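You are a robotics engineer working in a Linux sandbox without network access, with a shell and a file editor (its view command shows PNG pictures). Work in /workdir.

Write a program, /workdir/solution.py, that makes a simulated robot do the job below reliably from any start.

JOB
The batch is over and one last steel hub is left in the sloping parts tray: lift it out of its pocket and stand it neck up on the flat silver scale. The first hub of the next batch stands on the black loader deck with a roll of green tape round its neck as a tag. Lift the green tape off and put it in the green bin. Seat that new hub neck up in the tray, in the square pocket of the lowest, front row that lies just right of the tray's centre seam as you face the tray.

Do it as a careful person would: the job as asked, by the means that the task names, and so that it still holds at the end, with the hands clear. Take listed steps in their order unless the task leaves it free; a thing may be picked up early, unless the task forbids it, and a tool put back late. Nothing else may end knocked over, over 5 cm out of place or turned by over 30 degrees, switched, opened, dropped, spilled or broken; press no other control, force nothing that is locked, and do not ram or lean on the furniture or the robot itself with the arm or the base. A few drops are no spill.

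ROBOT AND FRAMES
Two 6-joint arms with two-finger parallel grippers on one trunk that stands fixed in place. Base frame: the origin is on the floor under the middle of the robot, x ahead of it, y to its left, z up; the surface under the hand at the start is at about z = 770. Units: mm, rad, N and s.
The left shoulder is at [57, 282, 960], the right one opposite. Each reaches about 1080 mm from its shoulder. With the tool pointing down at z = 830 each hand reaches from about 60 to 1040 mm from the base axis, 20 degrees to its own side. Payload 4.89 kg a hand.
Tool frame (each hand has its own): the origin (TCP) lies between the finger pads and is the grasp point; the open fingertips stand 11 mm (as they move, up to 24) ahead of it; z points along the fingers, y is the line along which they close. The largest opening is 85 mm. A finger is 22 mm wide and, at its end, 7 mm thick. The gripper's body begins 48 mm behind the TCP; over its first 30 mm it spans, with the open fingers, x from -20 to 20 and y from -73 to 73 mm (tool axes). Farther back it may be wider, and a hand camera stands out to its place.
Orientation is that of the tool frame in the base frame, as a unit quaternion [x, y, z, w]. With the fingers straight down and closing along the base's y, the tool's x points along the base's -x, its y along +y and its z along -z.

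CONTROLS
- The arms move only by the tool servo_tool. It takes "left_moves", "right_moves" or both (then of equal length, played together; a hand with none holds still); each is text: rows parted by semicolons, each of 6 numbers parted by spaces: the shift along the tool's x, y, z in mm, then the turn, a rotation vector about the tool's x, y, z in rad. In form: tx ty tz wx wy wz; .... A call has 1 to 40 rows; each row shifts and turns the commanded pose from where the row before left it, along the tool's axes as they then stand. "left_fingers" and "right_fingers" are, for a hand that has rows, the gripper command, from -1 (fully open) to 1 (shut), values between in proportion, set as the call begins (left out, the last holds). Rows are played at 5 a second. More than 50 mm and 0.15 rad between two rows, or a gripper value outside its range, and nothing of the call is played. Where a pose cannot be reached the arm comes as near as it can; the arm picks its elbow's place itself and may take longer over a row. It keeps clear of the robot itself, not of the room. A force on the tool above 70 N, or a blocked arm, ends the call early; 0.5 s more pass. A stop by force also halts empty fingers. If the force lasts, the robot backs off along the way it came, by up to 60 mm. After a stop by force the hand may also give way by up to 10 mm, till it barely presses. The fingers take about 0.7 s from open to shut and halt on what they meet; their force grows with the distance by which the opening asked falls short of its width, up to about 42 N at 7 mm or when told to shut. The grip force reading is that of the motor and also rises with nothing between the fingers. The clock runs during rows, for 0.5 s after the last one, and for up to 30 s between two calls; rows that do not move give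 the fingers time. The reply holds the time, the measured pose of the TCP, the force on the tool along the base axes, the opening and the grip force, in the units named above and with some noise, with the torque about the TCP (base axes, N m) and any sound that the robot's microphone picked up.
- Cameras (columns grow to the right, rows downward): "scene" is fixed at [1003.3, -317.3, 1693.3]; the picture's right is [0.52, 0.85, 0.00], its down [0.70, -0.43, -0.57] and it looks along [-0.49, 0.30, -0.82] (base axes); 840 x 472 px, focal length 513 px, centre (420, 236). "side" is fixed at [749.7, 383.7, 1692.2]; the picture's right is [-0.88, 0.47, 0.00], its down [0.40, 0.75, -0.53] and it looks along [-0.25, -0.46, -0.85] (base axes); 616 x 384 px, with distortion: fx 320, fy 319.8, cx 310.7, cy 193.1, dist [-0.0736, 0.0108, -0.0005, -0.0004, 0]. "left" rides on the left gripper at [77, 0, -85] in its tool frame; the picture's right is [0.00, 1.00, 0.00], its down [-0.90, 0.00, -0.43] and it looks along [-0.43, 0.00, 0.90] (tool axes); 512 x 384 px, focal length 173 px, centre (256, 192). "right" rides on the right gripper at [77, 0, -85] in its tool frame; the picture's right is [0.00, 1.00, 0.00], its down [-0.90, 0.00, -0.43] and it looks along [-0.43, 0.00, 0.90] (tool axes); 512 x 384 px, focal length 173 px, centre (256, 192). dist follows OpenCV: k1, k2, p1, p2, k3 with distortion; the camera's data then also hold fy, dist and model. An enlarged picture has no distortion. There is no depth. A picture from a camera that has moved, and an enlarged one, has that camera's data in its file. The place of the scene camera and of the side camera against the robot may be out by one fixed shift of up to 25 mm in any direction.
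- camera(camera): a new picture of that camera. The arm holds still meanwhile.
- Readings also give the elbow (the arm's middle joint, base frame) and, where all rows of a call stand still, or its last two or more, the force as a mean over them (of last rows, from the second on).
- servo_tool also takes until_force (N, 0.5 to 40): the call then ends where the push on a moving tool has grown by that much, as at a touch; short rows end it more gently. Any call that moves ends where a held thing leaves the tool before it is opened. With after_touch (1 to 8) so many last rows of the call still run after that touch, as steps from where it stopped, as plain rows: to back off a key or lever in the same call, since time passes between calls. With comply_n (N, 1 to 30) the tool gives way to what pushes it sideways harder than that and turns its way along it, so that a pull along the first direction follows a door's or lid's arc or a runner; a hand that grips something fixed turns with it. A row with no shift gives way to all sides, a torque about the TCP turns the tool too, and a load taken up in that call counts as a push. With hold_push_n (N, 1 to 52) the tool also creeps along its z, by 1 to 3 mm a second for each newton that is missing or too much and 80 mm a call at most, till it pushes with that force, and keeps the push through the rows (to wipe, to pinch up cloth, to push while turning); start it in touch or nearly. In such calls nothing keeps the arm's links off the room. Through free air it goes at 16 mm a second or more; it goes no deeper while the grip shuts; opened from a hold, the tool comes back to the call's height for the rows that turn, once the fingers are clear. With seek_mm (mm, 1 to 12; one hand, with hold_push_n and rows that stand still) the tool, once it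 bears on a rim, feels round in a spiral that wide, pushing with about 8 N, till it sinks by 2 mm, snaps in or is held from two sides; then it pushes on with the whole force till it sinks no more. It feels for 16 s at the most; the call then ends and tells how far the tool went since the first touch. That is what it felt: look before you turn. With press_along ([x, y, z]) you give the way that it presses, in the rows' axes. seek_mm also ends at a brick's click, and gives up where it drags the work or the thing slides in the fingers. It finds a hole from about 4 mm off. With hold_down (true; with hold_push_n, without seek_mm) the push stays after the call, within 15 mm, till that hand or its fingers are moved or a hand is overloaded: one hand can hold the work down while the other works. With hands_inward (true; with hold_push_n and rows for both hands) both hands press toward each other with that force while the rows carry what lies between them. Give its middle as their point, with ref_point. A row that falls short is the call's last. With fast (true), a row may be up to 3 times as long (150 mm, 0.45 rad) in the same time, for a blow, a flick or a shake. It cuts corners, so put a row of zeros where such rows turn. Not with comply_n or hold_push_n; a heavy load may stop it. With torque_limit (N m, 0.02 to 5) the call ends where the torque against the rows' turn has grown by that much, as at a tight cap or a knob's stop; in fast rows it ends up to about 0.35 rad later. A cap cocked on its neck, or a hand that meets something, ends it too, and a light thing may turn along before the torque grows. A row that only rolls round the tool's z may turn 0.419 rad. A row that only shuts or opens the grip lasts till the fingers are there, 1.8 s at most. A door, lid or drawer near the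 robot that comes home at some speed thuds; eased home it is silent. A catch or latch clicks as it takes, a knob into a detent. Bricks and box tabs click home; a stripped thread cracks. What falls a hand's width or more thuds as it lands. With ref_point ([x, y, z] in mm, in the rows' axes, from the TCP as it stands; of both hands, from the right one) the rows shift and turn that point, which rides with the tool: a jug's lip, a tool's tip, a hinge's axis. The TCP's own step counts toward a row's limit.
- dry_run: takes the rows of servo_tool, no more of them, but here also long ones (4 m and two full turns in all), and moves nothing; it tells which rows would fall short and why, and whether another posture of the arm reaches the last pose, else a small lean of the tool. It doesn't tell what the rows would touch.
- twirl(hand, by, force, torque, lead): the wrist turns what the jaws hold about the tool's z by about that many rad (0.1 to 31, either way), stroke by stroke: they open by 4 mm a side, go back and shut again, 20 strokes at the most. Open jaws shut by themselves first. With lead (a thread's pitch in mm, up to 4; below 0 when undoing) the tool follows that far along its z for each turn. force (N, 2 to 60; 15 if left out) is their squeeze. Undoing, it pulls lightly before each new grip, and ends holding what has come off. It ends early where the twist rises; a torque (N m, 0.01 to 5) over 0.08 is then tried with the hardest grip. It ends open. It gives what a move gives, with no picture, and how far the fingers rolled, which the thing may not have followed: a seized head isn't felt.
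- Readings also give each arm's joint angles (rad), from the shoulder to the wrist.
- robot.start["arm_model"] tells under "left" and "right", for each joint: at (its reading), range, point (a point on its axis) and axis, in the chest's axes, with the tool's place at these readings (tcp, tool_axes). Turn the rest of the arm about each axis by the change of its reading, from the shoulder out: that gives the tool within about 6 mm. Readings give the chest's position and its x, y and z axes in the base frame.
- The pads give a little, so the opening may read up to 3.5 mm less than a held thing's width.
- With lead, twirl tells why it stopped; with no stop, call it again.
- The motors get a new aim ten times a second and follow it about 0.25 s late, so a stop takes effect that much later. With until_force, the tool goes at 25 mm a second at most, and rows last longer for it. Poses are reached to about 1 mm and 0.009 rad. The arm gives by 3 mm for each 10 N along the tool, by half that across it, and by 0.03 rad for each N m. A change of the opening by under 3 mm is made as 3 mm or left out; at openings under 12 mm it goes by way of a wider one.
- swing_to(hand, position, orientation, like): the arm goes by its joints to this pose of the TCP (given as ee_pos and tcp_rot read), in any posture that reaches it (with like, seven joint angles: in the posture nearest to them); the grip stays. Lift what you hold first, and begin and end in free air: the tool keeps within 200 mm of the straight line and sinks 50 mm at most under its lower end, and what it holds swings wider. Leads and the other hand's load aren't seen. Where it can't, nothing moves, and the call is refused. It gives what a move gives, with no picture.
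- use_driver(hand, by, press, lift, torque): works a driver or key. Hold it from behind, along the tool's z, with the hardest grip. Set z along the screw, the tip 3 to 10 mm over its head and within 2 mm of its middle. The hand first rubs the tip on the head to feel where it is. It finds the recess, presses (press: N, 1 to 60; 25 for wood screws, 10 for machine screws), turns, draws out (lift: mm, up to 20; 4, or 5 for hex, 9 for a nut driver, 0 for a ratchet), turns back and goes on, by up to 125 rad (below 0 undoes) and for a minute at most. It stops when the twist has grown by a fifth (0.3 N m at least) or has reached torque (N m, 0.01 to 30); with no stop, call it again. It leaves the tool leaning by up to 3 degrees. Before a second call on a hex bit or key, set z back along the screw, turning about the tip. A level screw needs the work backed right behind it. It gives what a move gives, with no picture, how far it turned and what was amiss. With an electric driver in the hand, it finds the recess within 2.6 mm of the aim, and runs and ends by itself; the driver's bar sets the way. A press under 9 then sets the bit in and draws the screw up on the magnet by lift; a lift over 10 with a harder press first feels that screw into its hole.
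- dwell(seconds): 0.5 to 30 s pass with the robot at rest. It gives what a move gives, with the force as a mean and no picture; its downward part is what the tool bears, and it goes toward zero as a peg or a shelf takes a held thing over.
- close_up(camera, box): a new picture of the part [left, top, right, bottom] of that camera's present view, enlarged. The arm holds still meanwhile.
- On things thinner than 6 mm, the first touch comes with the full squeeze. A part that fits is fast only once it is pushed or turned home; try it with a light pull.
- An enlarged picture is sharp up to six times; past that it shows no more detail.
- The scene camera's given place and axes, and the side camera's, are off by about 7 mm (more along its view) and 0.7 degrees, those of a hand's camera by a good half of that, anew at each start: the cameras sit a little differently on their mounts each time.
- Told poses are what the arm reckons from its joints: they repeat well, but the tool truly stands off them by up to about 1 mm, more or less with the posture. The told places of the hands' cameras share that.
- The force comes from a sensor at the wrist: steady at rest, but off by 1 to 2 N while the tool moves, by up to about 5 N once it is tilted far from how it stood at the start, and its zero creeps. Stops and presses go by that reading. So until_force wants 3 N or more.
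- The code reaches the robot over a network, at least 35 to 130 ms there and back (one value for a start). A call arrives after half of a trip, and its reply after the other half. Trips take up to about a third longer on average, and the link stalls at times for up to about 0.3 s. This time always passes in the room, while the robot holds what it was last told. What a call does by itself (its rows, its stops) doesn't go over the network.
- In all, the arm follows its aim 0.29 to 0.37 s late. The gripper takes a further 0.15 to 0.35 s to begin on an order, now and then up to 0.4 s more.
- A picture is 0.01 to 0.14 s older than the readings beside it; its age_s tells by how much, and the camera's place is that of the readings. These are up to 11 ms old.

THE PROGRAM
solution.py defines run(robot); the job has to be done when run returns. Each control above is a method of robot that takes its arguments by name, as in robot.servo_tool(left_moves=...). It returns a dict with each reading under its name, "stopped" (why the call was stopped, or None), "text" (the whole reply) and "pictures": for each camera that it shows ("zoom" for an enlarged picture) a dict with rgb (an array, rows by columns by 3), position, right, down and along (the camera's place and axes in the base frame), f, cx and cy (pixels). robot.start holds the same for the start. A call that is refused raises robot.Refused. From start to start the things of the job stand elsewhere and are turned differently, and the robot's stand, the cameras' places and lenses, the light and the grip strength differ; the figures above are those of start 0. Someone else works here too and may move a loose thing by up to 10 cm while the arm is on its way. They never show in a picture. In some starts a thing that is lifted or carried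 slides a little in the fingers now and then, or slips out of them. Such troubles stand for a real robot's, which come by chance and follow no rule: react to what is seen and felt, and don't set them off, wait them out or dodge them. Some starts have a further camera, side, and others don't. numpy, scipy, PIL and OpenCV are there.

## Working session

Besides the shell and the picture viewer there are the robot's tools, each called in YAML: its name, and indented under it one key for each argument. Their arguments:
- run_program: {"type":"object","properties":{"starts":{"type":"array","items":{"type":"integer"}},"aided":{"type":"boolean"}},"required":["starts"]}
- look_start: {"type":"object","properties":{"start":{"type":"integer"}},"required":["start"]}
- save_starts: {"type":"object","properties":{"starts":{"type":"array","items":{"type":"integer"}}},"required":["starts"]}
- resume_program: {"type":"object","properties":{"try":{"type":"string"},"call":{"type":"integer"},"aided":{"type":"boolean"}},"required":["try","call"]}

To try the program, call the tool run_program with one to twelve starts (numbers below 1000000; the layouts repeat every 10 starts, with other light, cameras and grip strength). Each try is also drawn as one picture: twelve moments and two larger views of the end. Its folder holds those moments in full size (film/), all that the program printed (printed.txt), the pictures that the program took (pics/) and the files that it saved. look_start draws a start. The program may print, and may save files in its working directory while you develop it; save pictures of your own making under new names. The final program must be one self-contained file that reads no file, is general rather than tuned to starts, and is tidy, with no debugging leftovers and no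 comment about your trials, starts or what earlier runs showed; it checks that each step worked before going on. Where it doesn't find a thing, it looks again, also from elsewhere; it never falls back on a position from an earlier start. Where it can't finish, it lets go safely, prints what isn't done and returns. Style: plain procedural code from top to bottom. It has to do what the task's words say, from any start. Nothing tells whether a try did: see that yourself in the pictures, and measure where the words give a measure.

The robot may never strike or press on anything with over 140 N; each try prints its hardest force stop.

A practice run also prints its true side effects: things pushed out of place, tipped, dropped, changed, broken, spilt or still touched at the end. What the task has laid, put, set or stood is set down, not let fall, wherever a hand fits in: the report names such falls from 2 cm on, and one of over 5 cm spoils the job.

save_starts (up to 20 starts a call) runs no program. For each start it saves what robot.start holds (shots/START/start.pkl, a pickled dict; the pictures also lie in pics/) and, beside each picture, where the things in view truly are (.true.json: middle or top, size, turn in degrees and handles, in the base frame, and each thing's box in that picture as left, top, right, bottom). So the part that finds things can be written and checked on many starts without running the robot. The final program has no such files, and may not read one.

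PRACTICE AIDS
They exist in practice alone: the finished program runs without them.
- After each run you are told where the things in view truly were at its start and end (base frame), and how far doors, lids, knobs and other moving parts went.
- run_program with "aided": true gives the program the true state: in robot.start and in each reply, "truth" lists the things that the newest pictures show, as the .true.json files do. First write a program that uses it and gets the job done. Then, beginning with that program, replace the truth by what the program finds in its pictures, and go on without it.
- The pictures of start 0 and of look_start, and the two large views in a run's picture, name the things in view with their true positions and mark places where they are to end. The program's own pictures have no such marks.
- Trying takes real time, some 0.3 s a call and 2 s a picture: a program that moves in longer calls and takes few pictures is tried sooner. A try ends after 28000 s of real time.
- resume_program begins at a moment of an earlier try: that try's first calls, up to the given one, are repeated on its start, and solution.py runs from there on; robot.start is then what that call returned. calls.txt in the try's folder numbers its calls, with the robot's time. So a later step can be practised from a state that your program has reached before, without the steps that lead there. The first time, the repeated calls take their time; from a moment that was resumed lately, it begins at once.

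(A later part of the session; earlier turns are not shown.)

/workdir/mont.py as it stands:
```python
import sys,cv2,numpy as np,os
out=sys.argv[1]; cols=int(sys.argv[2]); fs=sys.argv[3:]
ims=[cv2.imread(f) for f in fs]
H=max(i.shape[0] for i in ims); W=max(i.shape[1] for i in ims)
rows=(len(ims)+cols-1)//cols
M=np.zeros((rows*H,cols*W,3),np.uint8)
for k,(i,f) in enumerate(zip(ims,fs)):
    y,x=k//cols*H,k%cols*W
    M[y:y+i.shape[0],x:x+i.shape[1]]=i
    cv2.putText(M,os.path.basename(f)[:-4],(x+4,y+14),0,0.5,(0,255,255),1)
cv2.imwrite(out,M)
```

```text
  truth  61.1 [('el hub', [529.0, 180.0, 824.0], 0, -180.0), ('g tape', [639.0, -375.0, 783.0], 0, -112.0), ('ts bin', [638.0, -375.0, 810.0], 0, -22.0), ('el hub', [683.0, -16.0, 804.0], 69, -78.0), (' scale', [510.0, 180.0, 779.0], 0, -90.0)]
grip left -1 85.2 0.1 [0.1, -0.5, -0.6] 63.3 None
left to [797.6  54.  986.5] at [796.8  54.1 985.9] roterr [-0.    -0.005 -0.002] None [-0.2, 0.3, -1.4] 84.8 0.0 []
  truth  64.5 [('el hub', [529.0, 180.0, 824.0], 0, -180.0), ('g tape', [639.0, -375.0, 783.0], 0, -112.0), ('ts bin', [638.0, -375.0, 810.0], 0, -22.0), ('el hub', [683.0, -16.0, 804.0], 69, -78.0), (' scale', [510.0, 180.0, 779.0], 0, -90.0)]
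left to [ 500  300 1100] at [ 500.4  300.4 1099.7] roterr [ 0.008 -0.004  0.   ] None [0.0, 0.7, -0.6] 84.8 0.0 []
  truth  67.0 [('el hub', [529.0, 180.0, 824.0], 0, -180.0), ('g tape', [639.0, -375.0, 783.0], 0, -112.0), ('ts bin', [638.0, -375.0, 810.0], 0, -22.0), ('el hub', [683.0, -16.0, 804.0], 69, -78.0), ('e plug', [480.0, 360.0, 787.0], 0, -90.0), (' scale', [510.0, 180.0, 779.0], 0, -90.0)]

start 7: the program ran to its end; ended at 72 s after 57 calls; force stops 0; side effects: none; picture: runs/004_start7/film.png
truly, at the start (base frame, mm): steel hub middle [877.0, 266.0, 866.0], turned 180.0 degrees; parts scale pan top [578.0, 180.0, 788.0], turned -90.0 degrees; insulating tape middle [610.0, -30.0, 816.0], turned -90.0 degrees; green parts bin middle [686.0, -244.0, 810.0], turned 105.0 degrees; steel hub middle [610.0, -30.0, 806.0], turned -90.0 degrees; middle front tray pocket top [889.0, 54.0, 832.0], turned -46.0 degrees; red bore plug middle [530.0, 360.0, 787.0], turned -90.0 degrees; parts scale middle [560.0, 180.0, 779.0], turned -90.0 degrees; parts scale tare button middle [474.0, 125.0, 789.0], slid to -0.0 (shut 0.0, open 2.0)
truly, at the end (base frame, mm): steel hub middle [579.0, 180.0, 824.0], turned -180.0 degrees; parts scale pan top [578.0, 180.0, 788.0], turned -90.0 degrees; insulating tape middle [687.0, -243.0, 783.0], turned -165.0 degrees; green parts bin middle [686.0, -244.0, 810.0], turned 105.0 degrees; steel hub middle [880.0, 54.0, 867.0], turned -90.0 degrees; middle front tray pocket top [889.0, 54.0, 832.0], turned -46.0 degrees; red bore plug middle [530.0, 360.0, 787.0], turned -90.0 degrees; parts scale middle [560.0, 180.0, 779.0], turned -90.0 degrees; parts scale tare button middle [474.0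, 125.0, 789.0], slid to -0.0 (shut 0.0, open 2.0)
truly, parts that move: parts scale tare button slides from 0 (shut) to 2 (open) mm: -0 at the start, -0 to -0 on the way, -0 at the end
-30. 835.] at [609.9 -30.5 835.1] roterr [0. 0. 0.] None [0.3, 0.3, 0.7] 85.0 0.1 []
  truth  54.8 [('el hub', [579.0, 180.0, 824.0], 0, -180.0), ('g tape', [687.0, -243.0, 783.0], 0, -165.0), ('ts bin', [686.0, -244.0, 810.0], 0, 105.0), ('el hub', [610.0, -30.0, 806.0], 0, -90.0), (' scale', [560.0, 180.0, 779.0], 0, -90.0), ('e plug', [530.0, 360.0, 787.0], 0, -90.0)]
grip left 1 31.8 24.9 [0.4, 1.0, 0.7] 57.1 None
left to [610. -30. 916.] at [609.6 -30.1 915.5] roterr [0.002 0.    0.   ] None [0.2, 0.2, -7.0] 31.8 24.8 []
  truth  59.0 [('el hub', [579.0, 180.0, 824.0], 0, -180.0), ('g tape', [687.0, -243.0, 783.0], 0, -165.0), ('ts bin', [686.0, -244.0, 810.0], 0, 105.0), ('el hub', [610.0, -30.0, 886.0], 0, -90.0), (' scale', [560.0, 180.0, 779.0], 0, -90.0), ('e plug', [530.0, 360.0, 787.0], 0, -90.0)]
left to [864.4  54.  923.8] at [864.6  54.4 924.4] roterr [0.    0.001 0.   ] None [0.2, 0.1, -7.4] 31.8 24.2 []
  truth  61.8 [('el hub', [579.0, 180.0, 824.0], 0, -180.0), ('g tape', [687.0, -243.0, 783.0], 0, -165.0), ('ts bin', [686.0, -244.0, 810.0], 0, 105.0), ('el hub', [872.0, 54.0, 896.0], 14, -90.0), (' scale', [560.0, 180.0, 779.0], 0, -90.0)]
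left to [874.  54. 888.] at [872.7  54.  894.9] roterr [0.    0.001 0.   ] stopped in row 13 (left hand): the force on the tool changed by as much as was asked; the commanded pose now lies on the row's line, as far along as the tool got [0.1, 0.3, -5.1] 31.8 25.0 []
  truth  65.4 [('el hub', [579.0, 180.0, 824.0], 0, -180.0), ('g tape', [687.0, -243.0, 783.0], 0, -165.0), ('ts bin', [686.0, -244.0, 810.0], 0, 105.0), ('el hub', [880.0, 54.0, 867.0], 15, -90.0), (' scale', [560.0, 180.0, 779.0], 0, -90.0)]
grip left -1 84.7 0.2 [0.3, 0.4, -0.5] 67.8 None
left to [847.6  54.  986.5] at [846.6  53.7 986.1] roterr [ 0.002 -0.001 -0.   ] None [0.4, 0.0, -0.4] 84.7 0.1 []
  truth  69.2 [('el hub', [579.0, 180.0, 824.0], 0, -180.0), ('g tape', [687.0, -243.0, 783.0], 0, -165.0), ('ts bin', [686.0, -244.0, 810.0], 0, 105.0), ('el hub', [880.0, 54.0, 867.0], 15, -90.0), (' scale', [560.0, 180.0, 779.0], 0, -90.0)]
left to [ 500  300 1100] at [ 499.5  299.  1100.4] roterr [-0.004 -0.008  0.002] None [0.6, 0.0, 0.4] 84.7 0.1 []
  truth  72.2 [('el hub', [579.0, 180.0, 824.0], 0, -180.0), ('g tape', [687.0, -243.0, 783.0], 0, -165.0), ('ts bin', [686.0, -244.0, 810.0], 0, 105.0), ('el hub', [880.0, 54.0, 867.0], 15, -90.0), ('e plug', [530.0, 360.0, 787.0], 0, -90.0), (' scale', [560.0, 180.0, 779.0], 0, -90.0)]

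start 8: the program ran to its end; ended at 63 s after 57 calls; force stops 0; side effects: hub tipped; hub was dropped, not set down; picture: runs/004_start8/film.png
truly, at the start (base frame, mm): steel hub middle [877.0, 266.0, 866.0], turned 180.0 degrees; parts scale pan top [578.0, 180.0, 788.0], turned -90.0 degrees; insulating tape middle [610.0, -30.0, 816.0], turned -90.0 degrees; green parts bin middle [509.0, -242.0, 810.0], turned -98.0 degrees; steel hub middle [610.0, -30.0, 806.0], turned -90.0 degrees; middle front tray pocket top [889.0, 54.0, 832.0], turned -46.0 degrees; parts scale middle [560.0, 180.0, 779.0], turned -90.0 degrees; parts scale tare button middle [474.0, 125.0, 789.0], slid to -0.0 (shut 0.0, open 2.0); red bore plug middle [530.0, 360.0, 787.0], turned -90.0 degrees
truly, at the end (base frame, mm): steel hub middle [751.0, 220.0, 804.0], turned 73.0 degrees; parts scale pan top [578.0, 180.0, 788.0], turned -90.0 degrees; insulating tape middle [509.0, -241.0, 783.0], turned -3.0 degrees; green parts bin middle [509.0, -242.0, 810.0], turned -98.0 degrees; steel hub middle [879.0, 53.0, 867.0], turned -90.0 degrees; middle front tray pocket top [889.0, 54.0, 832.0], turned -46.0 degrees; red bore plug middle [530.0, 360.0, 787.0], turned -90.0 degrees; parts scale middle [560.0, 180.0, 779.0], turned -90.0 degrees; parts scale tare button middle [474.0, 125.0, 789.0], slid to -0.0 (shut 0.0, open 2.0)
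truly, parts that move: parts scale tare button slides from 0 (shut) to 2 (open) mm: -0 at the start, -0 to -0 on the way, -0 at the end
] at [610.2 -29.6 835.3] roterr [-0.002 -0.004  0.002] None [-0.2, 0.0, 0.6] 84.8 0.0 []
  truth  47.7 [('el hub', [751.0, 220.0, 804.0], 69, 73.0), ('g tape', [509.0, -241.0, 783.0], 0, -3.0), ('ts bin', [509.0, -242.0, 810.0], 0, -98.0), ('el hub', [610.0, -30.0, 806.0], 0, -90.0), (' scale', [560.0, 180.0, 779.0], 0, -90.0), ('e plug', [530.0, 360.0, 787.0], 0, -90.0)]
grip left 1 32.0 39.6 [0.1, -1.3, 0.8] 49.7 None
left to [610. -30. 916.] at [610.1 -29.7 915.5] roterr [-0.002 -0.004  0.   ] None [0.1, -0.2, -7.1] 32.0 39.8 []
  truth  51.3 [('el hub', [751.0, 220.0, 804.0], 69, 73.0), ('g tape', [509.0, -241.0, 783.0], 0, -3.0), ('ts bin', [509.0, -242.0, 810.0], 0, -98.0), ('el hub', [610.0, -30.0, 886.0], 0, -90.0), (' scale', [560.0, 180.0, 779.0], 0, -90.0), ('e plug', [530.0, 360.0, 787.0], 0, -90.0)]
left to [864.4  54.  923.8] at [864.7  54.8 922.6] roterr [0.    0.009 0.   ] None [0.0, -0.5, -6.5] 32.0 40.0 []
  truth  53.9 [('el hub', [751.0, 220.0, 804.0], 69, 73.0), ('g tape', [509.0, -241.0, 783.0], 0, -3.0), ('ts bin', [509.0, -242.0, 810.0], 0, -98.0), ('el hub', [872.0, 54.0, 894.0], 14, -90.0), (' scale', [560.0, 180.0, 779.0], 0, -90.0)]
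left to [874.  54. 888.] at [872.1  53.1 895.5] roterr [ 0.001 -0.001 -0.004] stopped in row 12 (left hand): the force on the tool changed by as much as was asked; the commanded pose now lies on the row's line, as far along as the tool got [-0.6, -0.4, -4.5] 32.0 40.1 []
  truth  57.1 [('el hub', [751.0, 220.0, 804.0], 69, 73.0), ('g tape', [509.0, -241.0, 783.0], 0, -3.0), ('ts bin', [509.0, -242.0, 810.0], 0, -98.0), ('el hub', [879.0, 53.0, 867.0], 15, -90.0), (' scale', [560.0, 180.0, 779.0], 0, -90.0)]
grip left -1 84.8 0.1 [0.2, -0.1, 0.4] 58.8 None
left to [847.6  54.  986.5] at [847.8  53.9 986.9] roterr [ 0.001  0.001 -0.004] None [0.2, -0.1, 0.0] 84.8 0.0 []
  truth  60.1 [('el hub', [751.0, 220.0, 804.0], 69, 73.0), ('g tape', [509.0, -241.0, 783.0], 0, -3.0), ('ts bin', [509.0, -242.0, 810.0], 0, -98.0), ('el hub', [879.0, 53.0, 867.0], 15, -90.0), (' scale', [560.0, 180.0, 779.0], 0, -90.0)]
left to [ 500  300 1100] at [ 500.8  301.2 1100.6] roterr [ 0.002 -0.006  0.006] None [-0.1, -0.5, -0.1] 84.8 0.0 []
  truth  62.8 [('el hub', [751.0, 220.0, 804.0], 69, 73.0), ('g tape', [509.0, -241.0, 783.0], 0, -3.0), ('ts bin', [509.0, -242.0, 810.0], 0, -98.0), ('el hub', [879.0, 53.0, 867.0], 15, -90.0), ('e plug', [530.0, 360.0, 787.0], 0, -90.0), (' scale', [560.0, 180.0, 779.0], 0, -90.0)]

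start 9: the program ran to its end; ended at 67 s after 57 calls; force stops 0; side effects: none; picture: runs/004_start9/film.png
truly, at the start (base frame, mm): steel hub middle [828.0, 316.0, 866.0], turned 180.0 degrees; parts scale pan top [528.0, 230.0, 788.0], turned -90.0 degrees; insulating tape middle [560.0, 20.0, 816.0], turned -90.0 degrees; green parts bin middle [491.0, -162.0, 810.0], turned -44.0 degrees; steel hub middle [560.0, 20.0, 806.0], turned -90.0 degrees; middle front tray pocket top [839.0, 104.0, 832.0], turned -46.0 degrees; red bore plug middle [480.0, 410.0, 787.0], turned -90.0 degrees; parts scale middle [510.0, 230.0, 779.0], turned -90.0 degrees; parts scale tare button middle [424.0, 175.0, 789.0], slid to -0.0 (shut 0.0, open 2.0)
truly, at the end (base frame, mm): steel hub middle [528.0, 230.0, 824.0], turned 180.0 degrees; parts scale pan top [528.0, 230.0, 788.0], turned -90.0 degrees; insulating tape middle [491.0, -162.0, 783.0], turned -134.0 degrees; green parts bin middle [491.0, -162.0, 810.0], turned -44.0 degrees; steel hub middle [829.0, 104.0, 867.0], turned -90.0 degrees; middle front tray pocket top [839.0, 104.0, 832.0], turned -46.0 degrees; parts scale middle [510.0, 230.0, 779.0], turned -90.0 degrees; red bore plug middle [480.0, 410.0, 787.0], turned -90.0 degrees; parts scale tare button middle [424.0, 175.0, 789.0], slid to -0.0 (shut 0.0, open 2.0)
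truly, parts that move: parts scale tare button slides from 0 (shut) to 2 (open) mm: -0 at the start, -0 to -0 on the way, -0 at the end
] at [560.7  19.7 834. ] roterr [0.002 0.    0.   ] None [-0.3, 0.6, 0.5] 85.2 0.1 []
  truth  50.1 [('el hub', [528.0, 230.0, 824.0], 0, 180.0), ('g tape', [491.0, -162.0, 783.0], 0, -134.0), ('ts bin', [491.0, -162.0, 810.0], 0, -44.0), ('el hub', [560.0, 20.0, 806.0], 0, -90.0), (' scale', [510.0, 230.0, 779.0], 0, -90.0), ('e plug', [480.0, 410.0, 787.0], 0, -90.0)]
grip left 1 32.0 39.0 [-0.6, 0.7, 0.4] 52.4 None
left to [560.  20. 916.] at [559.1  19.6 916. ] roterr [0. 0. 0.] None [0.1, 0.2, -7.4] 32.0 38.8 []
  truth  54.2 [('el hub', [528.0, 230.0, 824.0], 0, 180.0), ('g tape', [491.0, -162.0, 783.0], 0, -134.0), ('ts bin', [491.0, -162.0, 810.0], 0, -44.0), ('el hub', [559.0, 20.0, 888.0], 0, -90.0), (' scale', [510.0, 230.0, 779.0], 0, -90.0), ('e plug', [480.0, 410.0, 787.0], 0, -90.0)]
left to [814.4 104.  923.8] at [814.9 104.6 925. ] roterr [ 0.002 -0.003  0.002] None [-0.2, -0.5, -6.7] 32.0 39.0 []
  truth  57.0 [('el hub', [528.0, 230.0, 824.0], 0, 180.0), ('g tape', [491.0, -162.0, 783.0], 0, -134.0), ('ts bin', [491.0, -162.0, 810.0], 0, -44.0), ('el hub', [822.0, 105.0, 898.0], 15, -90.0), (' scale', [510.0, 230.0, 779.0], 0, -90.0)]
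left to [824. 104. 888.] at [822.5 104.4 894. ] roterr [ 0.    -0.003  0.002] stopped in row 13 (left hand): the force on the tool changed by as much as was asked; the commanded pose now lies on the row's line, as far along as the tool got [-0.2, 0.1, -4.6] 32.0 38.3 []
  truth  60.7 [('el hub', [528.0, 230.0, 824.0], 0, 180.0), ('g tape', [491.0, -162.0, 783.0], 0, -134.0), ('ts bin', [491.0, -162.0, 810.0], 0, -44.0), ('el hub', [829.0, 104.0, 867.0], 15, -90.0), (' scale', [510.0, 230.0, 779.0], 0, -90.0)]
grip left -1 85.2 0.0 [-0.2, 0.4, -0.3] 62.8 None
left to [797.6 104.  986.5] at [797.3 103.1 986.5] roterr [-0.004  0.001  0.001] None [0.7, 0.2, -0.8] 85.2 0.0 []
  truth  64.3 [('el hub', [528.0, 230.0, 824.0], 0, 180.0), ('g tape', [491.0, -162.0, 783.0], 0, -134.0), ('ts bin', [491.0, -162.0, 810.0], 0, -44.0), ('el hub', [829.0, 104.0, 867.0], 15, -90.0), (' scale', [510.0, 230.0, 779.0], 0, -90.0)]
left to [ 500  300 1100] at [ 499.9  299.6 1100.6] roterr [ 0.002 -0.002  0.   ] None [0.2, 0.7, -0.1] 85.2 0.0 []
  truth  67.1 [('el hub', [528.0, 230.0, 824.0], 0, 180.0), ('g tape', [491.0, -162.0, 783.0], 0, -134.0), ('ts bin', [491.0, -162.0, 810.0], 0, -44.0), ('el hub', [829.0, 104.0, 867.0], 15, -90.0), (' scale', [510.0, 230.0, 779.0], 0, -90.0), ('e plug', [480.0, 410.0, 787.0], 0, -90.0)]

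start 10: the program crashed; ended at 52 s after 51 calls; force stops 0; side effects: none; picture: runs/004_start10/film.png
truly, at the start (base frame, mm): steel hub middle [777.0, 266.0, 866.0], turned 180.0 degrees; parts scale pan top [478.0, 180.0, 788.0], turned -90.0 degrees; insulating tape middle [510.0, -30.0, 816.0], turned -90.0 degrees; green parts bin middle [572.0, -376.0, 810.0], turned -178.0 degrees; steel hub middle [510.0, -30.0, 806.0], turned -90.0 degrees; middle front tray pocket top [789.0, 54.0, 832.0], turned -46.0 degrees; parts scale middle [460.0, 180.0, 779.0], turned -90.0 degrees; parts scale tare button middle [374.0, 125.0, 789.0], slid to -0.0 (shut 0.0, open 2.0); red bore plug middle [430.0, 360.0, 787.0], turned -90.0 degrees
truly, at the end (base frame, mm): steel hub middle [477.0, 179.0, 824.0], turned 179.0 degrees; parts scale pan top [478.0, 180.0, 788.0], turned -90.0 degrees; insulating tape middle [572.0, -376.0, 783.0], turned -84.0 degrees; green parts bin middle [572.0, -376.0, 810.0], turned -178.0 degrees; steel hub middle [600.0, -113.0, 805.0], turned 35.0 degrees; middle front tray pocket top [789.0, 54.0, 832.0], turned -46.0 degrees; parts scale middle [460.0, 180.0, 779.0], turned -90.0 degrees; parts scale tare button middle [374.0, 125.0, 789.0], slid to -0.0 (shut 0.0, open 2.0); red bore plug middle [430.0, 360.0, 787.0], turned -90.0 degrees
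truly, parts that move: parts scale tare button slides from 0 (shut) to 2 (open) mm: -0 at the start, -0 to -0 on the way, -0 at the end
6.] at [510.2 -29.7 876. ] roterr [0.006 0.    0.006] None [-0.1, 0.3, 0.9] 85.3 0.1 []
  truth  45.1 [('el hub', [477.0, 179.0, 824.0], 0, 179.0), ('g tape', [572.0, -376.0, 783.0], 0, -84.0), ('ts bin', [572.0, -376.0, 810.0], 0, -178.0), ('el hub', [510.0, -30.0, 806.0], 0, -90.0), (' scale', [460.0, 180.0, 779.0], 0, -90.0), ('e plug', [430.0, 360.0, 787.0], 0, -90.0)]
left to [510. -30. 835.] at [510.5 -30.  835. ] roterr [ 0.006  0.    -0.004] None [0.5, 0.2, 0.8] 85.3 0.0 []
  truth  46.4 [('el hub', [477.0, 179.0, 824.0], 0, 179.0), ('g tape', [572.0, -376.0, 783.0], 0, -84.0), ('ts bin', [572.0, -376.0, 810.0], 0, -178.0), ('el hub', [510.0, -30.0, 806.0], 0, -90.0), (' scale', [460.0, 180.0, 779.0], 0, -90.0), ('e plug', [430.0, 360.0, 787.0], 0, -90.0)]
grip left 1 32.1 23.1 [0.7, -0.8, 0.8] 48.6 None
left to [510. -30. 916.] at [509.8 -29.6 916.2] roterr [ 0.002 -0.002  0.006] None [0.5, 0.6, -6.3] 32.1 23.8 []
  truth  50.2 [('el hub', [477.0, 179.0, 824.0], 0, 179.0), ('g tape', [572.0, -376.0, 783.0], 0, -84.0), ('ts bin', [572.0, -376.0, 810.0], 0, -178.0), ('el hub', [509.0, -30.0, 887.0], 0, -91.0), (' scale', [460.0, 180.0, 779.0], 0, -90.0), ('e plug', [430.0, 360.0, 787.0], 0, -90.0)]
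left to [764.4  54.  923.8] at [651.6  17.3 920. ] roterr [-0.002  0.122  0.   ] stopped in row 6 (left hand): the held thing left the tool; the commanded pose is now the measured one [0.2, 0.0, 0.5] 0.0 19.3 []
  truth  51.8 [('el hub', [477.0, 179.0, 824.0], 0, 179.0), ('g tape', [572.0, -376.0, 783.0], 0, -84.0), ('ts bin', [572.0, -376.0, 810.0], 0, -178.0), ('el hub', [621.0, -104.0, 808.0], 63, 32.0), (' scale', [460.0, 180.0, 779.0], 0, -90.0), ('e plug', [430.0, 360.0, 787.0], 0, -90.0)]
Traceback (most recent call last):
  File "solution.py", line 115, in run
    r = move(robot, 'left', pk+N*58, RT, step=3, until_force=8)
  File "solution.py", line 24, in move
    r = note(robot.servo_tool(**{hand+'_moves': text(rows)}, **kw))
             ~~~~~~~~~~~~~~~~^^^^^^^^^^^^^^^^^^^^^^^^^^^^^^^^^^^^^
Refused: the rows must be a list of 1 to 40 entries

start 11: the program ran to its end; ended at 65 s after 57 calls; force stops 0; side effects: none; picture: runs/004_start11/film.png
truly, at the start (base frame, mm): steel hub middle [777.0, 266.0, 866.0], turned -180.0 degrees; parts scale pan top [478.0, 180.0, 788.0], turned -90.0 degrees; insulating tape middle [510.0, -30.0, 816.0], turned -90.0 degrees; green parts bin middle [422.0, -373.0, 810.0], turned -90.0 degrees; steel hub middle [510.0, -30.0, 806.0], turned -90.0 degrees; middle front tray pocket top [789.0, 54.0, 832.0], turned -46.0 degrees; red bore plug middle [430.0, 360.0, 787.0], turned -90.0 degrees; parts scale middle [460.0, 180.0, 779.0], turned -90.0 degrees
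truly, at the end (base frame, mm): steel hub middle [479.0, 180.0, 824.0], turned 180.0 degrees; parts scale pan top [478.0, 180.0, 788.0], turned -90.0 degrees; insulating tape middle [422.0, -373.0, 783.0], turned -180.0 degrees; green parts bin middle [422.0, -373.0, 810.0], turned -90.0 degrees; steel hub middle [779.0, 54.0, 867.0], turned -90.0 degrees; middle front tray pocket top [789.0, 54.0, 832.0], turned -46.0 degrees; red bore plug middle [430.0, 360.0, 787.0], turned -90.0 degrees; parts scale middle [460.0, 180.0, 779.0], turned -90.0 degrees; parts scale tare button middle [374.0, 125.0, 789.0], slid to -0.0 (shut 0.0, open 2.0)
truly, parts that move: parts scale tare button slides from 0 (shut) to 2 (open) mm: -0 at the start, -0 to -0 on the way, -0 at the end
 [510.7 -29.9 834.7] roterr [-0.004 -0.006 -0.004] None [0.0, 0.4, 0.5] 84.7 0.1 []
  truth  49.4 [('el hub', [479.0, 180.0, 824.0], 0, 180.0), ('g tape', [422.0, -373.0, 783.0], 0, -180.0), ('ts bin', [422.0, -373.0, 810.0], 0, -90.0), ('el hub', [510.0, -30.0, 806.0], 0, -90.0), (' scale', [460.0, 180.0, 779.0], 0, -90.0), ('e plug', [430.0, 360.0, 787.0], 0, -90.0)]
grip left 1 31.9 40.8 [0.2, 0.6, 0.5] 51.4 None
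left to [510. -30. 916.] at [509.9 -29.7 916.3] roterr [0.006 0.    0.006] None [0.2, 0.3, -6.7] 31.9 41.0 []
  truth  53.1 [('el hub', [479.0, 180.0, 824.0], 0, 180.0), ('g tape', [422.0, -373.0, 783.0], 0, -180.0), ('ts bin', [422.0, -373.0, 810.0], 0, -90.0), ('el hub', [509.0, -30.0, 888.0], 1, -91.0), (' scale', [460.0, 180.0, 779.0], 0, -90.0), ('e plug', [430.0, 360.0, 787.0], 0, -90.0)]
left to [764.4  54.  923.8] at [764.3  55.3 923.6] roterr [-0.004  0.001  0.001] None [1.2, 0.1, -6.2] 31.9 41.0 []
  truth  55.8 [('el hub', [479.0, 180.0, 824.0], 0, 180.0), ('g tape', [422.0, -373.0, 783.0], 0, -180.0), ('ts bin', [422.0, -373.0, 810.0], 0, -90.0), ('el hub', [771.0, 55.0, 896.0], 15, -90.0), (' scale', [460.0, 180.0, 779.0], 0, -90.0)]
left to [774.  54. 888.] at [772.3  53.4 894.8] roterr [-0.002  0.001  0.   ] stopped in row 13 (left hand): the force on the tool changed by as much as was asked; the commanded pose now lies on the row's line, as far along as the tool got [0.3, -0.2, -4.1] 31.9 41.1 []
  truth  59.2 [('el hub', [479.0, 180.0, 824.0], 0, 180.0), ('g tape', [422.0, -373.0, 783.0], 0, -180.0), ('ts bin', [422.0, -373.0, 810.0], 0, -90.0), ('el hub', [779.0, 54.0, 867.0], 15, -90.0), (' scale', [460.0, 180.0, 779.0], 0, -90.0)]
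grip left -1 85.1 0.0 [0.9, 0.0, 0.5] 61.0 None
left to [747.6  54.  986.5] at [747.4  54.3 986.3] roterr [-0.002 -0.001  0.   ] None [1.0, -0.1, 0.6] 85.1 0.0 []
  truth  62.4 [('el hub', [479.0, 180.0, 824.0], 0, 180.0), ('g tape', [422.0, -373.0, 783.0], 0, -180.0), ('ts bin', [422.0, -373.0, 810.0], 0, -90.0), ('el hub', [779.0, 54.0, 867.0], 15, -90.0), (' scale', [460.0, 180.0, 779.0], 0, -90.0)]
left to [ 500  300 1100] at [ 500.   300.  1098.5] roterr [ 0.008 -0.006  0.002] None [-0.2, 0.3, 0.0] 85.1 0.0 []
  truth  65.0 [('el hub', [479.0, 180.0, 824.0], 0, 180.0), ('g tape', [422.0, -373.0, 783.0], 0, -180.0), ('ts bin', [422.0, -373.0, 810.0], 0, -90.0), ('el hub', [779.0, 54.0, 867.0], 15, -90.0), ('e plug', [430.0, 360.0, 787.0], 0, -90.0), (' scale', [460.0, 180.0, 779.0], 0, -90.0)]

start 12: the program ran to its end; ended at 68 s after 57 calls; force stops 0; side effects: none; picture: runs/004_start12/film.png
truly, at the start (base frame, mm): steel hub middle [777.0, 266.0, 866.0], turned 180.0 degrees; parts scale pan top [478.0, 180.0, 788.0], turned -90.0 degrees; insulating tape middle [510.0, -30.0, 816.0], turned -90.0 degrees; green parts bin middle [549.0, -437.0, 810.0], turned 179.0 degrees; steel hub middle [510.0, -30.0, 806.0], turned -90.0 degrees; middle front tray pocket top [789.0, 54.0, 832.0], turned -46.0 degrees; red bore plug middle [430.0, 360.0, 787.0], turned -90.0 degrees; parts scale middle [460.0, 180.0, 779.0], turned -90.0 degrees
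truly, at the end (base frame, mm): steel hub middle [478.0, 180.0, 824.0], turned -178.0 degrees; parts scale pan top [478.0, 180.0, 788.0], turned -90.0 degrees; insulating tape middle [548.0, -437.0, 783.0], turned -91.0 degrees; green parts bin middle [549.0, -437.0, 810.0], turned 179.0 degrees; steel hub middle [501.0, -18.0, 806.0], turned -90.0 degrees; middle front tray pocket top [789.0, 54.0, 832.0], turned -46.0 degrees; red bore plug middle [430.0, 360.0, 787.0], turned -90.0 degrees; parts scale middle [460.0, 180.0, 779.0], turned -90.0 degrees; parts scale tare button middle [374.0, 125.0, 789.0], slid to -0.0 (shut 0.0, open 2.0)
truly, parts that move: parts scale tare button slides from 0 (shut) to 2 (open) mm: -0 at the start, -0 to -0 on the way, -0 at the end
g', [430.0, 360.0, 787.0], 0, -90.0)]
left to [510. -30. 835.] at [510.2 -30.3 835.1] roterr [ 0.004 -0.004  0.   ] None [-0.5, -0.2, 0.6] 85.2 0.0 []
  truth  51.1 [('el hub', [478.0, 180.0, 824.0], 0, -178.0), ('g tape', [548.0, -437.0, 783.0], 0, -91.0), ('ts bin', [549.0, -437.0, 810.0], 0, 179.0), ('el hub', [510.0, -30.0, 806.0], 0, -90.0), (' scale', [460.0, 180.0, 779.0], 0, -90.0), ('e plug', [430.0, 360.0, 787.0], 0, -90.0)]
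grip left 1 31.9 41.0 [-0.5, 0.9, 1.2] 53.2 None
left to [510. -30. 916.] at [510.3 -30.4 915.3] roterr [0.    0.002 0.   ] stopped in row 5 (left hand): the held thing left the tool; the commanded pose is now the measured one [0.0, 0.2, 0.0] 0.0 33.5 []
  truth  54.9 [('el hub', [478.0, 180.0, 824.0], 0, -178.0), ('g tape', [548.0, -437.0, 783.0], 0, -91.0), ('ts bin', [549.0, -437.0, 810.0], 0, 179.0), ('el hub', [501.0, -18.0, 806.0], 0, -90.0), (' scale', [460.0, 180.0, 779.0], 0, -90.0), ('e plug', [430.0, 360.0, 787.0], 0, -90.0)]
left to [764.4  54.  923.8] at [764.8  54.6 923.2] roterr [0.    0.003 0.   ] None [-0.5, 0.1, 0.2] 0.0 32.9 []
  truth  57.6 [('el hub', [478.0, 180.0, 824.0], 0, -178.0), ('g tape', [548.0, -437.0, 783.0], 0, -91.0), ('ts bin', [549.0, -437.0, 810.0], 0, 179.0), ('el hub', [501.0, -18.0, 806.0], 0, -90.0), (' scale', [460.0, 180.0, 779.0], 0, -90.0)]
left to [774.  54. 888.] at [773.7  53.9 888.1] roterr [ 0.    -0.001  0.   ] None [0.7, 1.0, 1.2] 0.0 32.8 []
  truth  61.1 [('el hub', [478.0, 180.0, 824.0], 0, -178.0), ('g tape', [548.0, -437.0, 783.0], 0, -91.0), ('ts bin', [549.0, -437.0, 810.0], 0, 179.0), ('el hub', [501.0, -18.0, 806.0], 0, -90.0), (' scale', [460.0, 180.0, 779.0], 0, -90.0)]
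grip left -1 85.2 0.0 [0.7, 0.5, 1.0] 63.5 None
left to [747.6  54.  986.5] at [747.4  54.4 986.8] roterr [ 0.002 -0.001 -0.   ] None [0.3, -0.3, 0.2] 85.2 0.0 []
  truth  64.8 [('el hub', [478.0, 180.0, 824.0], 0, -178.0), ('g tape', [548.0, -437.0, 783.0], 0, -91.0), ('ts bin', [549.0, -437.0, 810.0], 0, 179.0), ('el hub', [501.0, -18.0, 806.0], 0, -90.0), (' scale', [460.0, 180.0, 779.0], 0, -90.0)]
left to [ 500  300 1100] at [ 499.8  299.4 1100.6] roterr [ 0.006 -0.006  0.   ] None [-0.4, 0.6, 0.2] 85.2 0.0 []
  truth  67.5 [('el hub', [478.0, 180.0, 824.0], 0, -178.0), ('g tape', [548.0, -437.0, 783.0], 0, -91.0), ('ts bin', [549.0, -437.0, 810.0], 0, 179.0), ('el hub', [501.0, -18.0, 806.0], 0, -90.0), ('e plug', [430.0, 360.0, 787.0], 0, -90.0), (' scale', [460.0, 180.0, 779.0], 0, -90.0)]
```

```bash
cd /workdir; python3 mont.py v/a.png 2 $(ls runs/004_start6/pics/*scene.png | tail -1) $(ls runs/004_start8/pics/*scene.png | tail -1) runs/004_start10/film/11*.png $(ls runs/004_start2/pics/*scene.png | tail -1); for s in 1 2 3 4 5 6 7 8 9 10 11 12; do echo "== $s"; grep -E "left the tool" runs/004_start$s/printed.txt | cut -c1-110; done; grep -A6 "^grip left 1" runs/004_start8/printed.txt | head -8 | cut -c1-170
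```

```text
== 1
== 2
== 3
== 4
== 5
== 6
left to [814.4  54.  923.8] at [716.5  21.8 921.3] roterr [ 0.002  0.106 -0.002] stopped in row 6 (left hand):
== 7
== 8
left to [857.6 266.  938.4] at [857.4 266.1 938.9] roterr [-0.001 -0.005  0.004] stopped in row 4 (left hand):
== 9
== 10
left to [764.4  54.  923.8] at [651.6  17.3 920. ] roterr [-0.002  0.122  0.   ] stopped in row 6 (left hand):
== 11
== 12
left to [510. -30. 916.] at [510.3 -30.4 915.3] roterr [0.    0.002 0.   ] stopped in row 5 (left hand): the h
grip left 1 32.0 40.0 [-0.6, -0.3, 0.7] 7.5 None
  truth  7.5 [('el hub', [877.0, 266.0, 866.0], 15, -180.0), ('g tape', [610.0, -30.0, 816.0], 0, -90.0), ('ts bin', [509.0, -242.0, 810.0], 0, -98.0), ('el hub', [610.0,
left to [857.6 266.  938.4] at [857.4 266.1 938.9] roterr [-0.001 -0.005  0.004] stopped in row 4 (left hand): the held thing left the tool; the commanded pose is now the
  truth  9.2 [('el hub', [754.0, 271.0, 805.0], 82, 93.0), ('g tape', [610.0, -30.0, 816.0], 0, -90.0), ('ts bin', [509.0, -242.0, 810.0], 0, -98.0), ('el hub', [610.0, -
left to [678. 180. 910.] at [677.6 180.1 909.5] roterr [-0.006 -0.006  0.   ] None [0.3, 0.2, 0.1] 0.0 32.4 []
  truth  11.4 [('el hub', [751.0, 220.0, 804.0], 69, 73.0), ('g tape', [610.0, -30.0, 816.0], 0, -90.0), ('ts bin', [509.0, -242.0, 810.0], 0, -98.0), ('el hub', [610.0, 
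left to [578. 180. 868.] at [578.4 179.1 868.8] roterr [0.004 0.004 0.   ] None [0.4, 0.0, 0.5] 0.0 32.1 []
--
```

View /workdir/v/a.png

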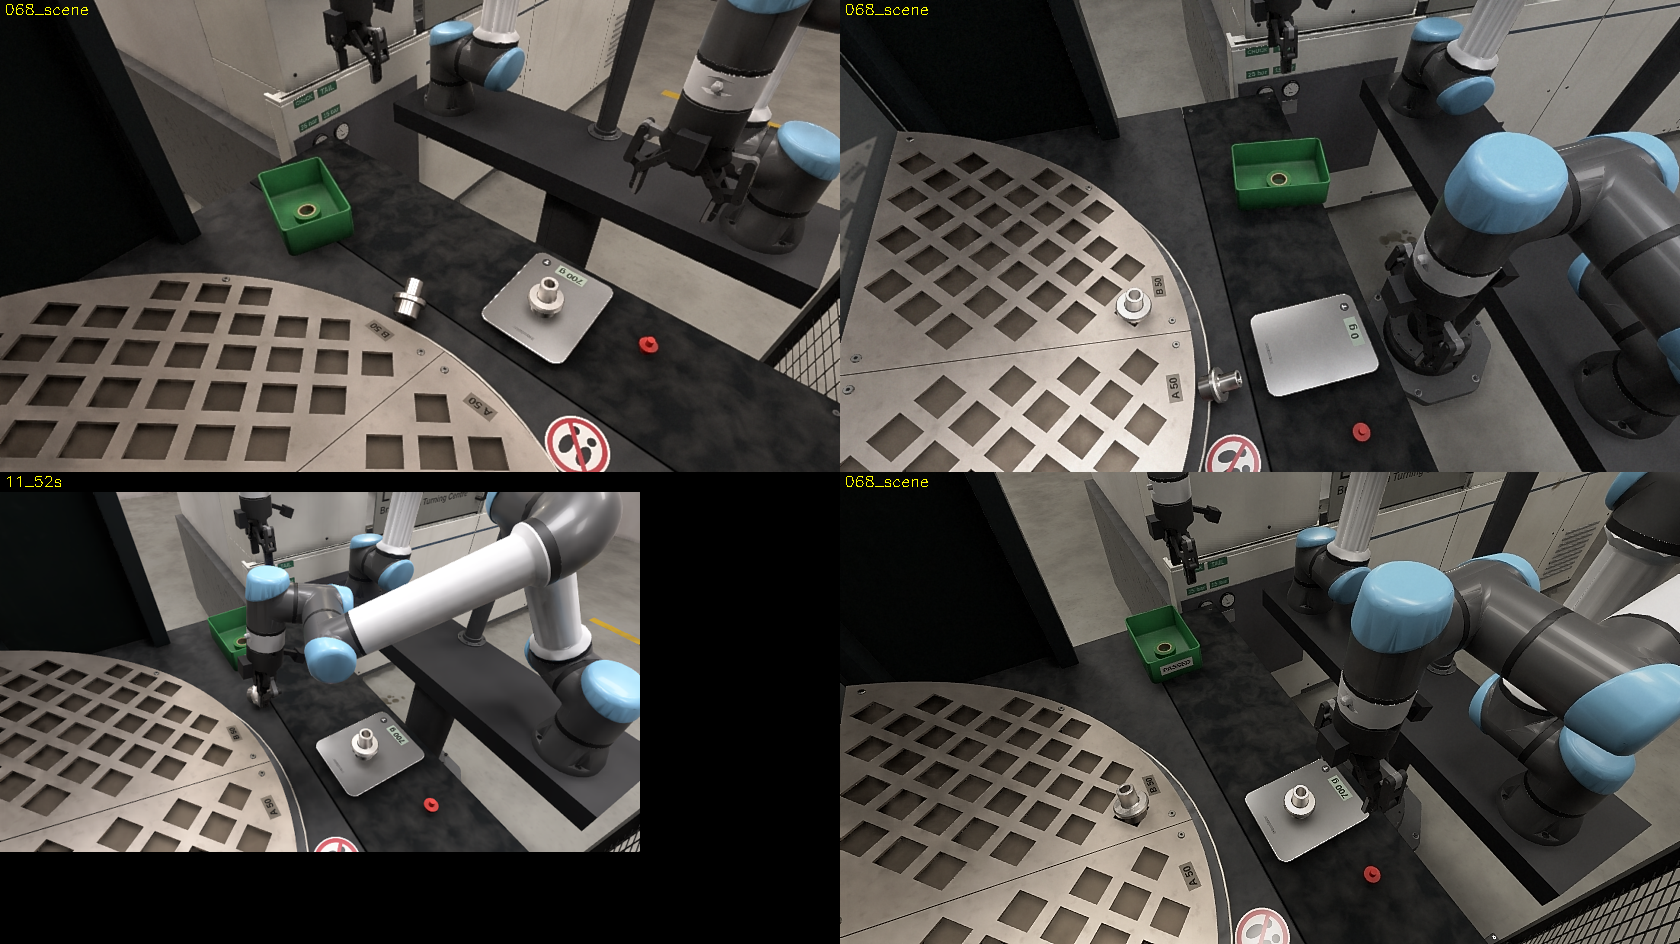

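```bash
cd /workdir; df -h . | tail -1; cat > lib0.py <<'EOF'
import numpy as np, cv2, pickle
from scipy.spatial.transform import Rotation as Rot
DOWN = np.diag([-1.0, 1.0, -1.0])
N = np.array([-np.sin(np.radians(15)), 0, np.cos(np.radians(15))])
UP = np.array([0,0,1.0])
S = {'data': [], 'log': open('log.txt', 'w')}
def log(*a): print(*a, file=S['log'], flush=True)
def note(r):
    S['r'] = r
    return r
def pose(hand):
    r = S['r']
    return np.array(r[hand+'_ee_pos'], float), Rot.from_quat(r[hand+'_tcp_rot']).as_matrix()
def rows_to(p0, R0, p1, R1, step=45.0, turn=0.13):
    rv = Rot.from_matrix(R0.T @ R1).as_rotvec()
    n = min(40, max(1, int(np.ceil(max(np.linalg.norm(p1-p0)/step, np.linalg.norm(rv)/turn)))))
    rows = []; R = R0
    for i in range(n):
        rows.append(np.r_[R.T @ (p1-p0)/n, rv/n])
        R = R @ Rot.from_rotvec(rv/n).as_matrix()
    return rows
def text(rows):
    return '; '.join(' '.join('%.4f' % v for v in r) for r in rows)
def move(robot, hand, p, R, step=45.0, **kw):
    p0, R0 = pose(hand)
    rows = rows_to(p0, R0, np.array(p, float), R, step)
    r = note(robot.servo_tool(**{hand+'_moves': text(rows)}, **kw))
    p2, R2 = pose(hand)
    log(r['time'], hand, 'to', np.round(p,1), 'at', p2, 'roterr', np.round(Rot.from_matrix(R.T@R2).as_rotvec(),3), r['stopped'], r[hand+'_wrist_force'], r[hand+'_gripper_width'], r[hand+'_gripper_force'], [l for l in r['text'].split('\n') if 'sound' in l or 'heard' in l or 'micro' in l])
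    return r
def rz(a): return Rot.from_euler('z', a, degrees=True).as_matrix()
def ry(a): return Rot.from_euler('y', a, degrees=True).as_matrix()
def rx(a): return Rot.from_euler('x', a, degrees=True).as_matrix()
def shot(robot, cam, tag, at=None, half=70):
    if at is None:
        r = robot.camera(camera=cam); pic = r['pictures'][cam]; S['pic', cam] = pic
    else:
        p = S['pic', cam]; d = np.array(at)-p['position']; z = d@p['along']
        u, v = p['cx']+p['f']*(d@p['right'])/z, p['cy']+p['f']*(d@p['down'])/z
        w = half*p['f']/z
        H, W = p['rgb'].shape[:2]
        box = [max(0,u-w), max(0,v-w), min(W,u+w), min(H,v+w)]
        if box[2]-box[0] < 12 or box[3]-box[1] < 12: return []
        r = robot.close_up(camera=cam, box=[int(b) for b in box]); pic = r['pictures']['zoom']
    T = r['truth']; T = T['things'] if isinstance(T, dict) else T
    S['data'].append(dict(tag=tag, cam=cam, zoom=at is not None, pic=pic, truth=T, tool=pose(cam) if cam in ('left','right') else None, width=S['r'].get(cam+'_gripper_width')))
    if at is None: log('  truth', tag, [(t['name'][-4:], t.get('centre'), t.get('tilt'), t.get('yaw')) for t in T if 'centre' in t and 'button' not in t['name']])
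    return T
def get(T, name, near=None):
    L = [t for t in T if t['name']==name]
    if near is not None: L.sort(key=lambda t: np.linalg.norm(np.array(t['centre'])-near))
    return L[0]
def grip(robot, hand, v):
    r = note(robot.servo_tool(**{hand+'_moves': '0 0 0 0 0 0; 0 0 0 0 0 0', hand+'_fingers': v}))
    log('grip', hand, v, r[hand+'_gripper_width'], r[hand+'_gripper_force'], r[hand+'_wrist_force'], r['time'], r['stopped'])
CAM = np.array([77,0,-85.0])
def view(robot, hand, at, R, dist, ang=10):
    a = np.radians(ang)
    d = R@np.array([-np.sin(a),0,np.cos(a)])
    return move(robot, hand, np.array(at)-d*dist-R@CAM, R)
EOF
cat lib0.py > solution.py; cat >> solution.py <<'EOF'
class Lost(Exception): pass
def carry(robot, hand, p, R, step, **kw):
    r = move(robot, hand, p, R, step, **kw)
    if r[hand+'_gripper_width'] < 10: raise Lost(hand)
def fallen(robot, hand, name, k=0):
    p, R = pose(hand)
    note(robot.dwell(seconds=4))
    move(robot, hand, [p[0], p[1], 1000], R, **{hand+'_fingers': -1})
    view(robot, hand, [p[0], p[1], 800], DOWN, 340)
    T = shot(robot, hand, 'fall_survey')
    L = [t for t in T if t['name']==name]
    L.sort(key=lambda t: (not t['tilt']>20, np.linalg.norm(np.array(t['centre'])-p)))
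    if not L: return
    c = np.array(L[0]['centre'])
    shot(robot, hand, 'fall_survey', p*[1,1,0]+[0,0,800], 200)
    for R in (DOWN, rz(60)@rx(0)@ry(-15)@DOWN):
        view(robot, hand, c, R, 240)
        shot(robot, hand, 'fall'); shot(robot, hand, 'fall', c, 75)
    return c
def job(robot):
    T = robot.start['truth']; T = T['things'] if isinstance(T, dict) else T
    pk = np.array(get(T, 'middle front tray pocket')['top'])
    move(robot, 'right', [520,-250,1120], DOWN); shot(robot, 'right', 'survey')
    move(robot, 'left', [520,200,1120], DOWN); shot(robot, 'left', 'survey')
    shot(robot, 'scene', 'survey')
    c = pk+[30,53,15]
    for R in (ry(-25)@DOWN, ry(-15)@rz(-80)@DOWN, ry(5)@DOWN, ry(-15)@rz(90)@DOWN):
        view(robot, 'left', c, R, 240); T = shot(robot, 'left', 'cal'); shot(robot, 'left', 'cal', c, 160)
    RT = ry(-15)@rz(90)@DOWN; RF = rz(90)@DOWN
    old = np.array(get(T, 'steel hub', pk+[0,200,0])['centre'])
    move(robot, 'left', old+N*110, RT)
    T = shot(robot, 'left', 'old_above'); shot(robot, 'left', 'old_above', old)
    old = np.array(get(T, 'steel hub', pk+[0,200,0])['centre'])
    move(robot, 'left', old+N*27, RT, step=20)
    shot(robot, 'left', 'old_at'); shot(robot, 'left', 'old_at', old, 55)
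    grip(robot, 'left', 1)
    carry(robot, 'left', old+N*52, RT, 10)
    T = shot(robot, 'left', 'held'); shot(robot, 'left', 'held', old+N*25, 55)
    pan = np.array(get(T, 'parts scale pan')['top'])
    carry(robot, 'left', [pan[0]+130, pan[1]+40, 895], RF, 25)
    T = shot(robot, 'left', 'held_scale')
    pan = np.array(get(T, 'parts scale pan')['top'])
    carry(robot, 'left', pan+[0,0,80], RF, 25)
    T = shot(robot, 'left', 'held_scale'); shot(robot, 'left', 'held', pan+[0,0,53], 55)
    carry(robot, 'left', pan+[0,0,58], RF, 3, until_force=5)
    grip(robot, 'left', -1)
    move(robot, 'left', pan+[0,0,150], RF)
    T = shot(robot, 'left', 'on_scale'); shot(robot, 'left', 'on_scale', pan+[0,0,36])
    tape = np.array(get(T, 'insulating tape')['centre'])
    move(robot, 'left', [500,330,1100], DOWN)
    for R in (ry(-25)@rz(40)@DOWN,):
        view(robot, 'right', c+[0,-100,0], R, 260); shot(robot, 'right', 'cal'); shot(robot, 'right', 'cal', c+[0,-100,0], 160)
    move(robot, 'right', tape+[0,0,130], DOWN)
    T = shot(robot, 'right', 'tape_above')
    tape = np.array(get(T, 'insulating tape')['centre']); shot(robot, 'right', 'tape_above', tape)
    move(robot, 'right', tape+[0,0,55], DOWN)
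    T = shot(robot, 'right', 'tape_near')
    tape = np.array(get(T, 'insulating tape')['centre']); shot(robot, 'right', 'tape_near', tape)
    move(robot, 'right', tape+[0,0,11], DOWN, step=20)
    shot(robot, 'right', 'tape_at')
    grip(robot, 'right', 1)
    carry(robot, 'right', tape+[0,0,70], DOWN, 15)
    T = shot(robot, 'right', 'tape_held')
    b = get(T, 'green parts bin')
    yaw = (b['yaw']+90) % 180 - 90
    RB = rz(yaw)@DOWN
    carry(robot, 'right', [b['centre'][0], b['centre'][1], 888], RB, 30)
    T = shot(robot, 'right', 'over_bin')
    b = get(T, 'green parts bin')
    carry(robot, 'right', [b['centre'][0], b['centre'][1], 888], RB, 30)
    carry(robot, 'right', [b['centre'][0], b['centre'][1], 815], RB, 30)
    carry(robot, 'right', [b['centre'][0], b['centre'][1], 785], RB, 3, until_force=5)
    grip(robot, 'right', -1)
    move(robot, 'right', [b['centre'][0], b['centre'][1], 930], RB)
    T = shot(robot, 'right', 'in_bin'); shot(robot, 'right', 'in_bin', np.array(b['centre'])-[0,0,25])
    move(robot, 'right', [500,-330,1100], DOWN)
    new = np.array(get(T, 'steel hub', tape)['centre'])
    move(robot, 'left', new+[0,0,130], RF)
    T = shot(robot, 'left', 'new_above')
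    new = np.array(get(T, 'steel hub', tape)['centre']); shot(robot, 'left', 'new_above', new)
    move(robot, 'left', new+[0,0,27], RF, step=20)
    shot(robot, 'left', 'new_at'); shot(robot, 'left', 'new_at', new, 55)
    grip(robot, 'left', 1)
    carry(robot, 'left', new+[0,0,45], RF, 10)
    shot(robot, 'left', 'held')
    carry(robot, 'left', pk+[-180,-20,0], RF, 25)
    carry(robot, 'left', pk+[-150,-15,70], RF, 25)
    carry(robot, 'left', pk+N*86, RT, 25)
    shot(robot, 'left', 'over_pocket'); shot(robot, 'left', 'held', pk+N*59, 55)
    carry(robot, 'left', pk+N*56, RT, 3, until_force=8)
    shot(robot, 'left', 'seated')
    grip(robot, 'left', -1)
    move(robot, 'left', pk+N*160, RT)
    shot(robot, 'left', 'in_pocket'); shot(robot, 'left', 'in_pocket', pk+N*36)
    rng = np.random.default_rng(int(robot.start['left_ee_pos'][0]*10))
    move(robot, 'left', pk+N*66, RT, 20); grip(robot, 'left', 1)
    carry(robot, 'left', pk+N*110, RT, 20)
    carry(robot, 'left', pk+[rng.uniform(-160,60), rng.uniform(-60,150), 120], ry(-rng.uniform(0,25))@RF, 20)
    grip(robot, 'left', -1)
    raise Lost('left')
def run(robot):
    note(robot.start)
    try:
        job(robot)
    except Lost as e:
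        hand = e.args[0]
        print('lost', hand, S['r']['time'], S['data'][-1]['tag'])
        fallen(robot, hand, 'steel hub' if hand=='left' else 'insulating tape')
    finally:
        pickle.dump(S['data'], open('data.pkl','wb'))
EOF
```

```text
/dev/vda        252G  1.7G   80G   2% /
```

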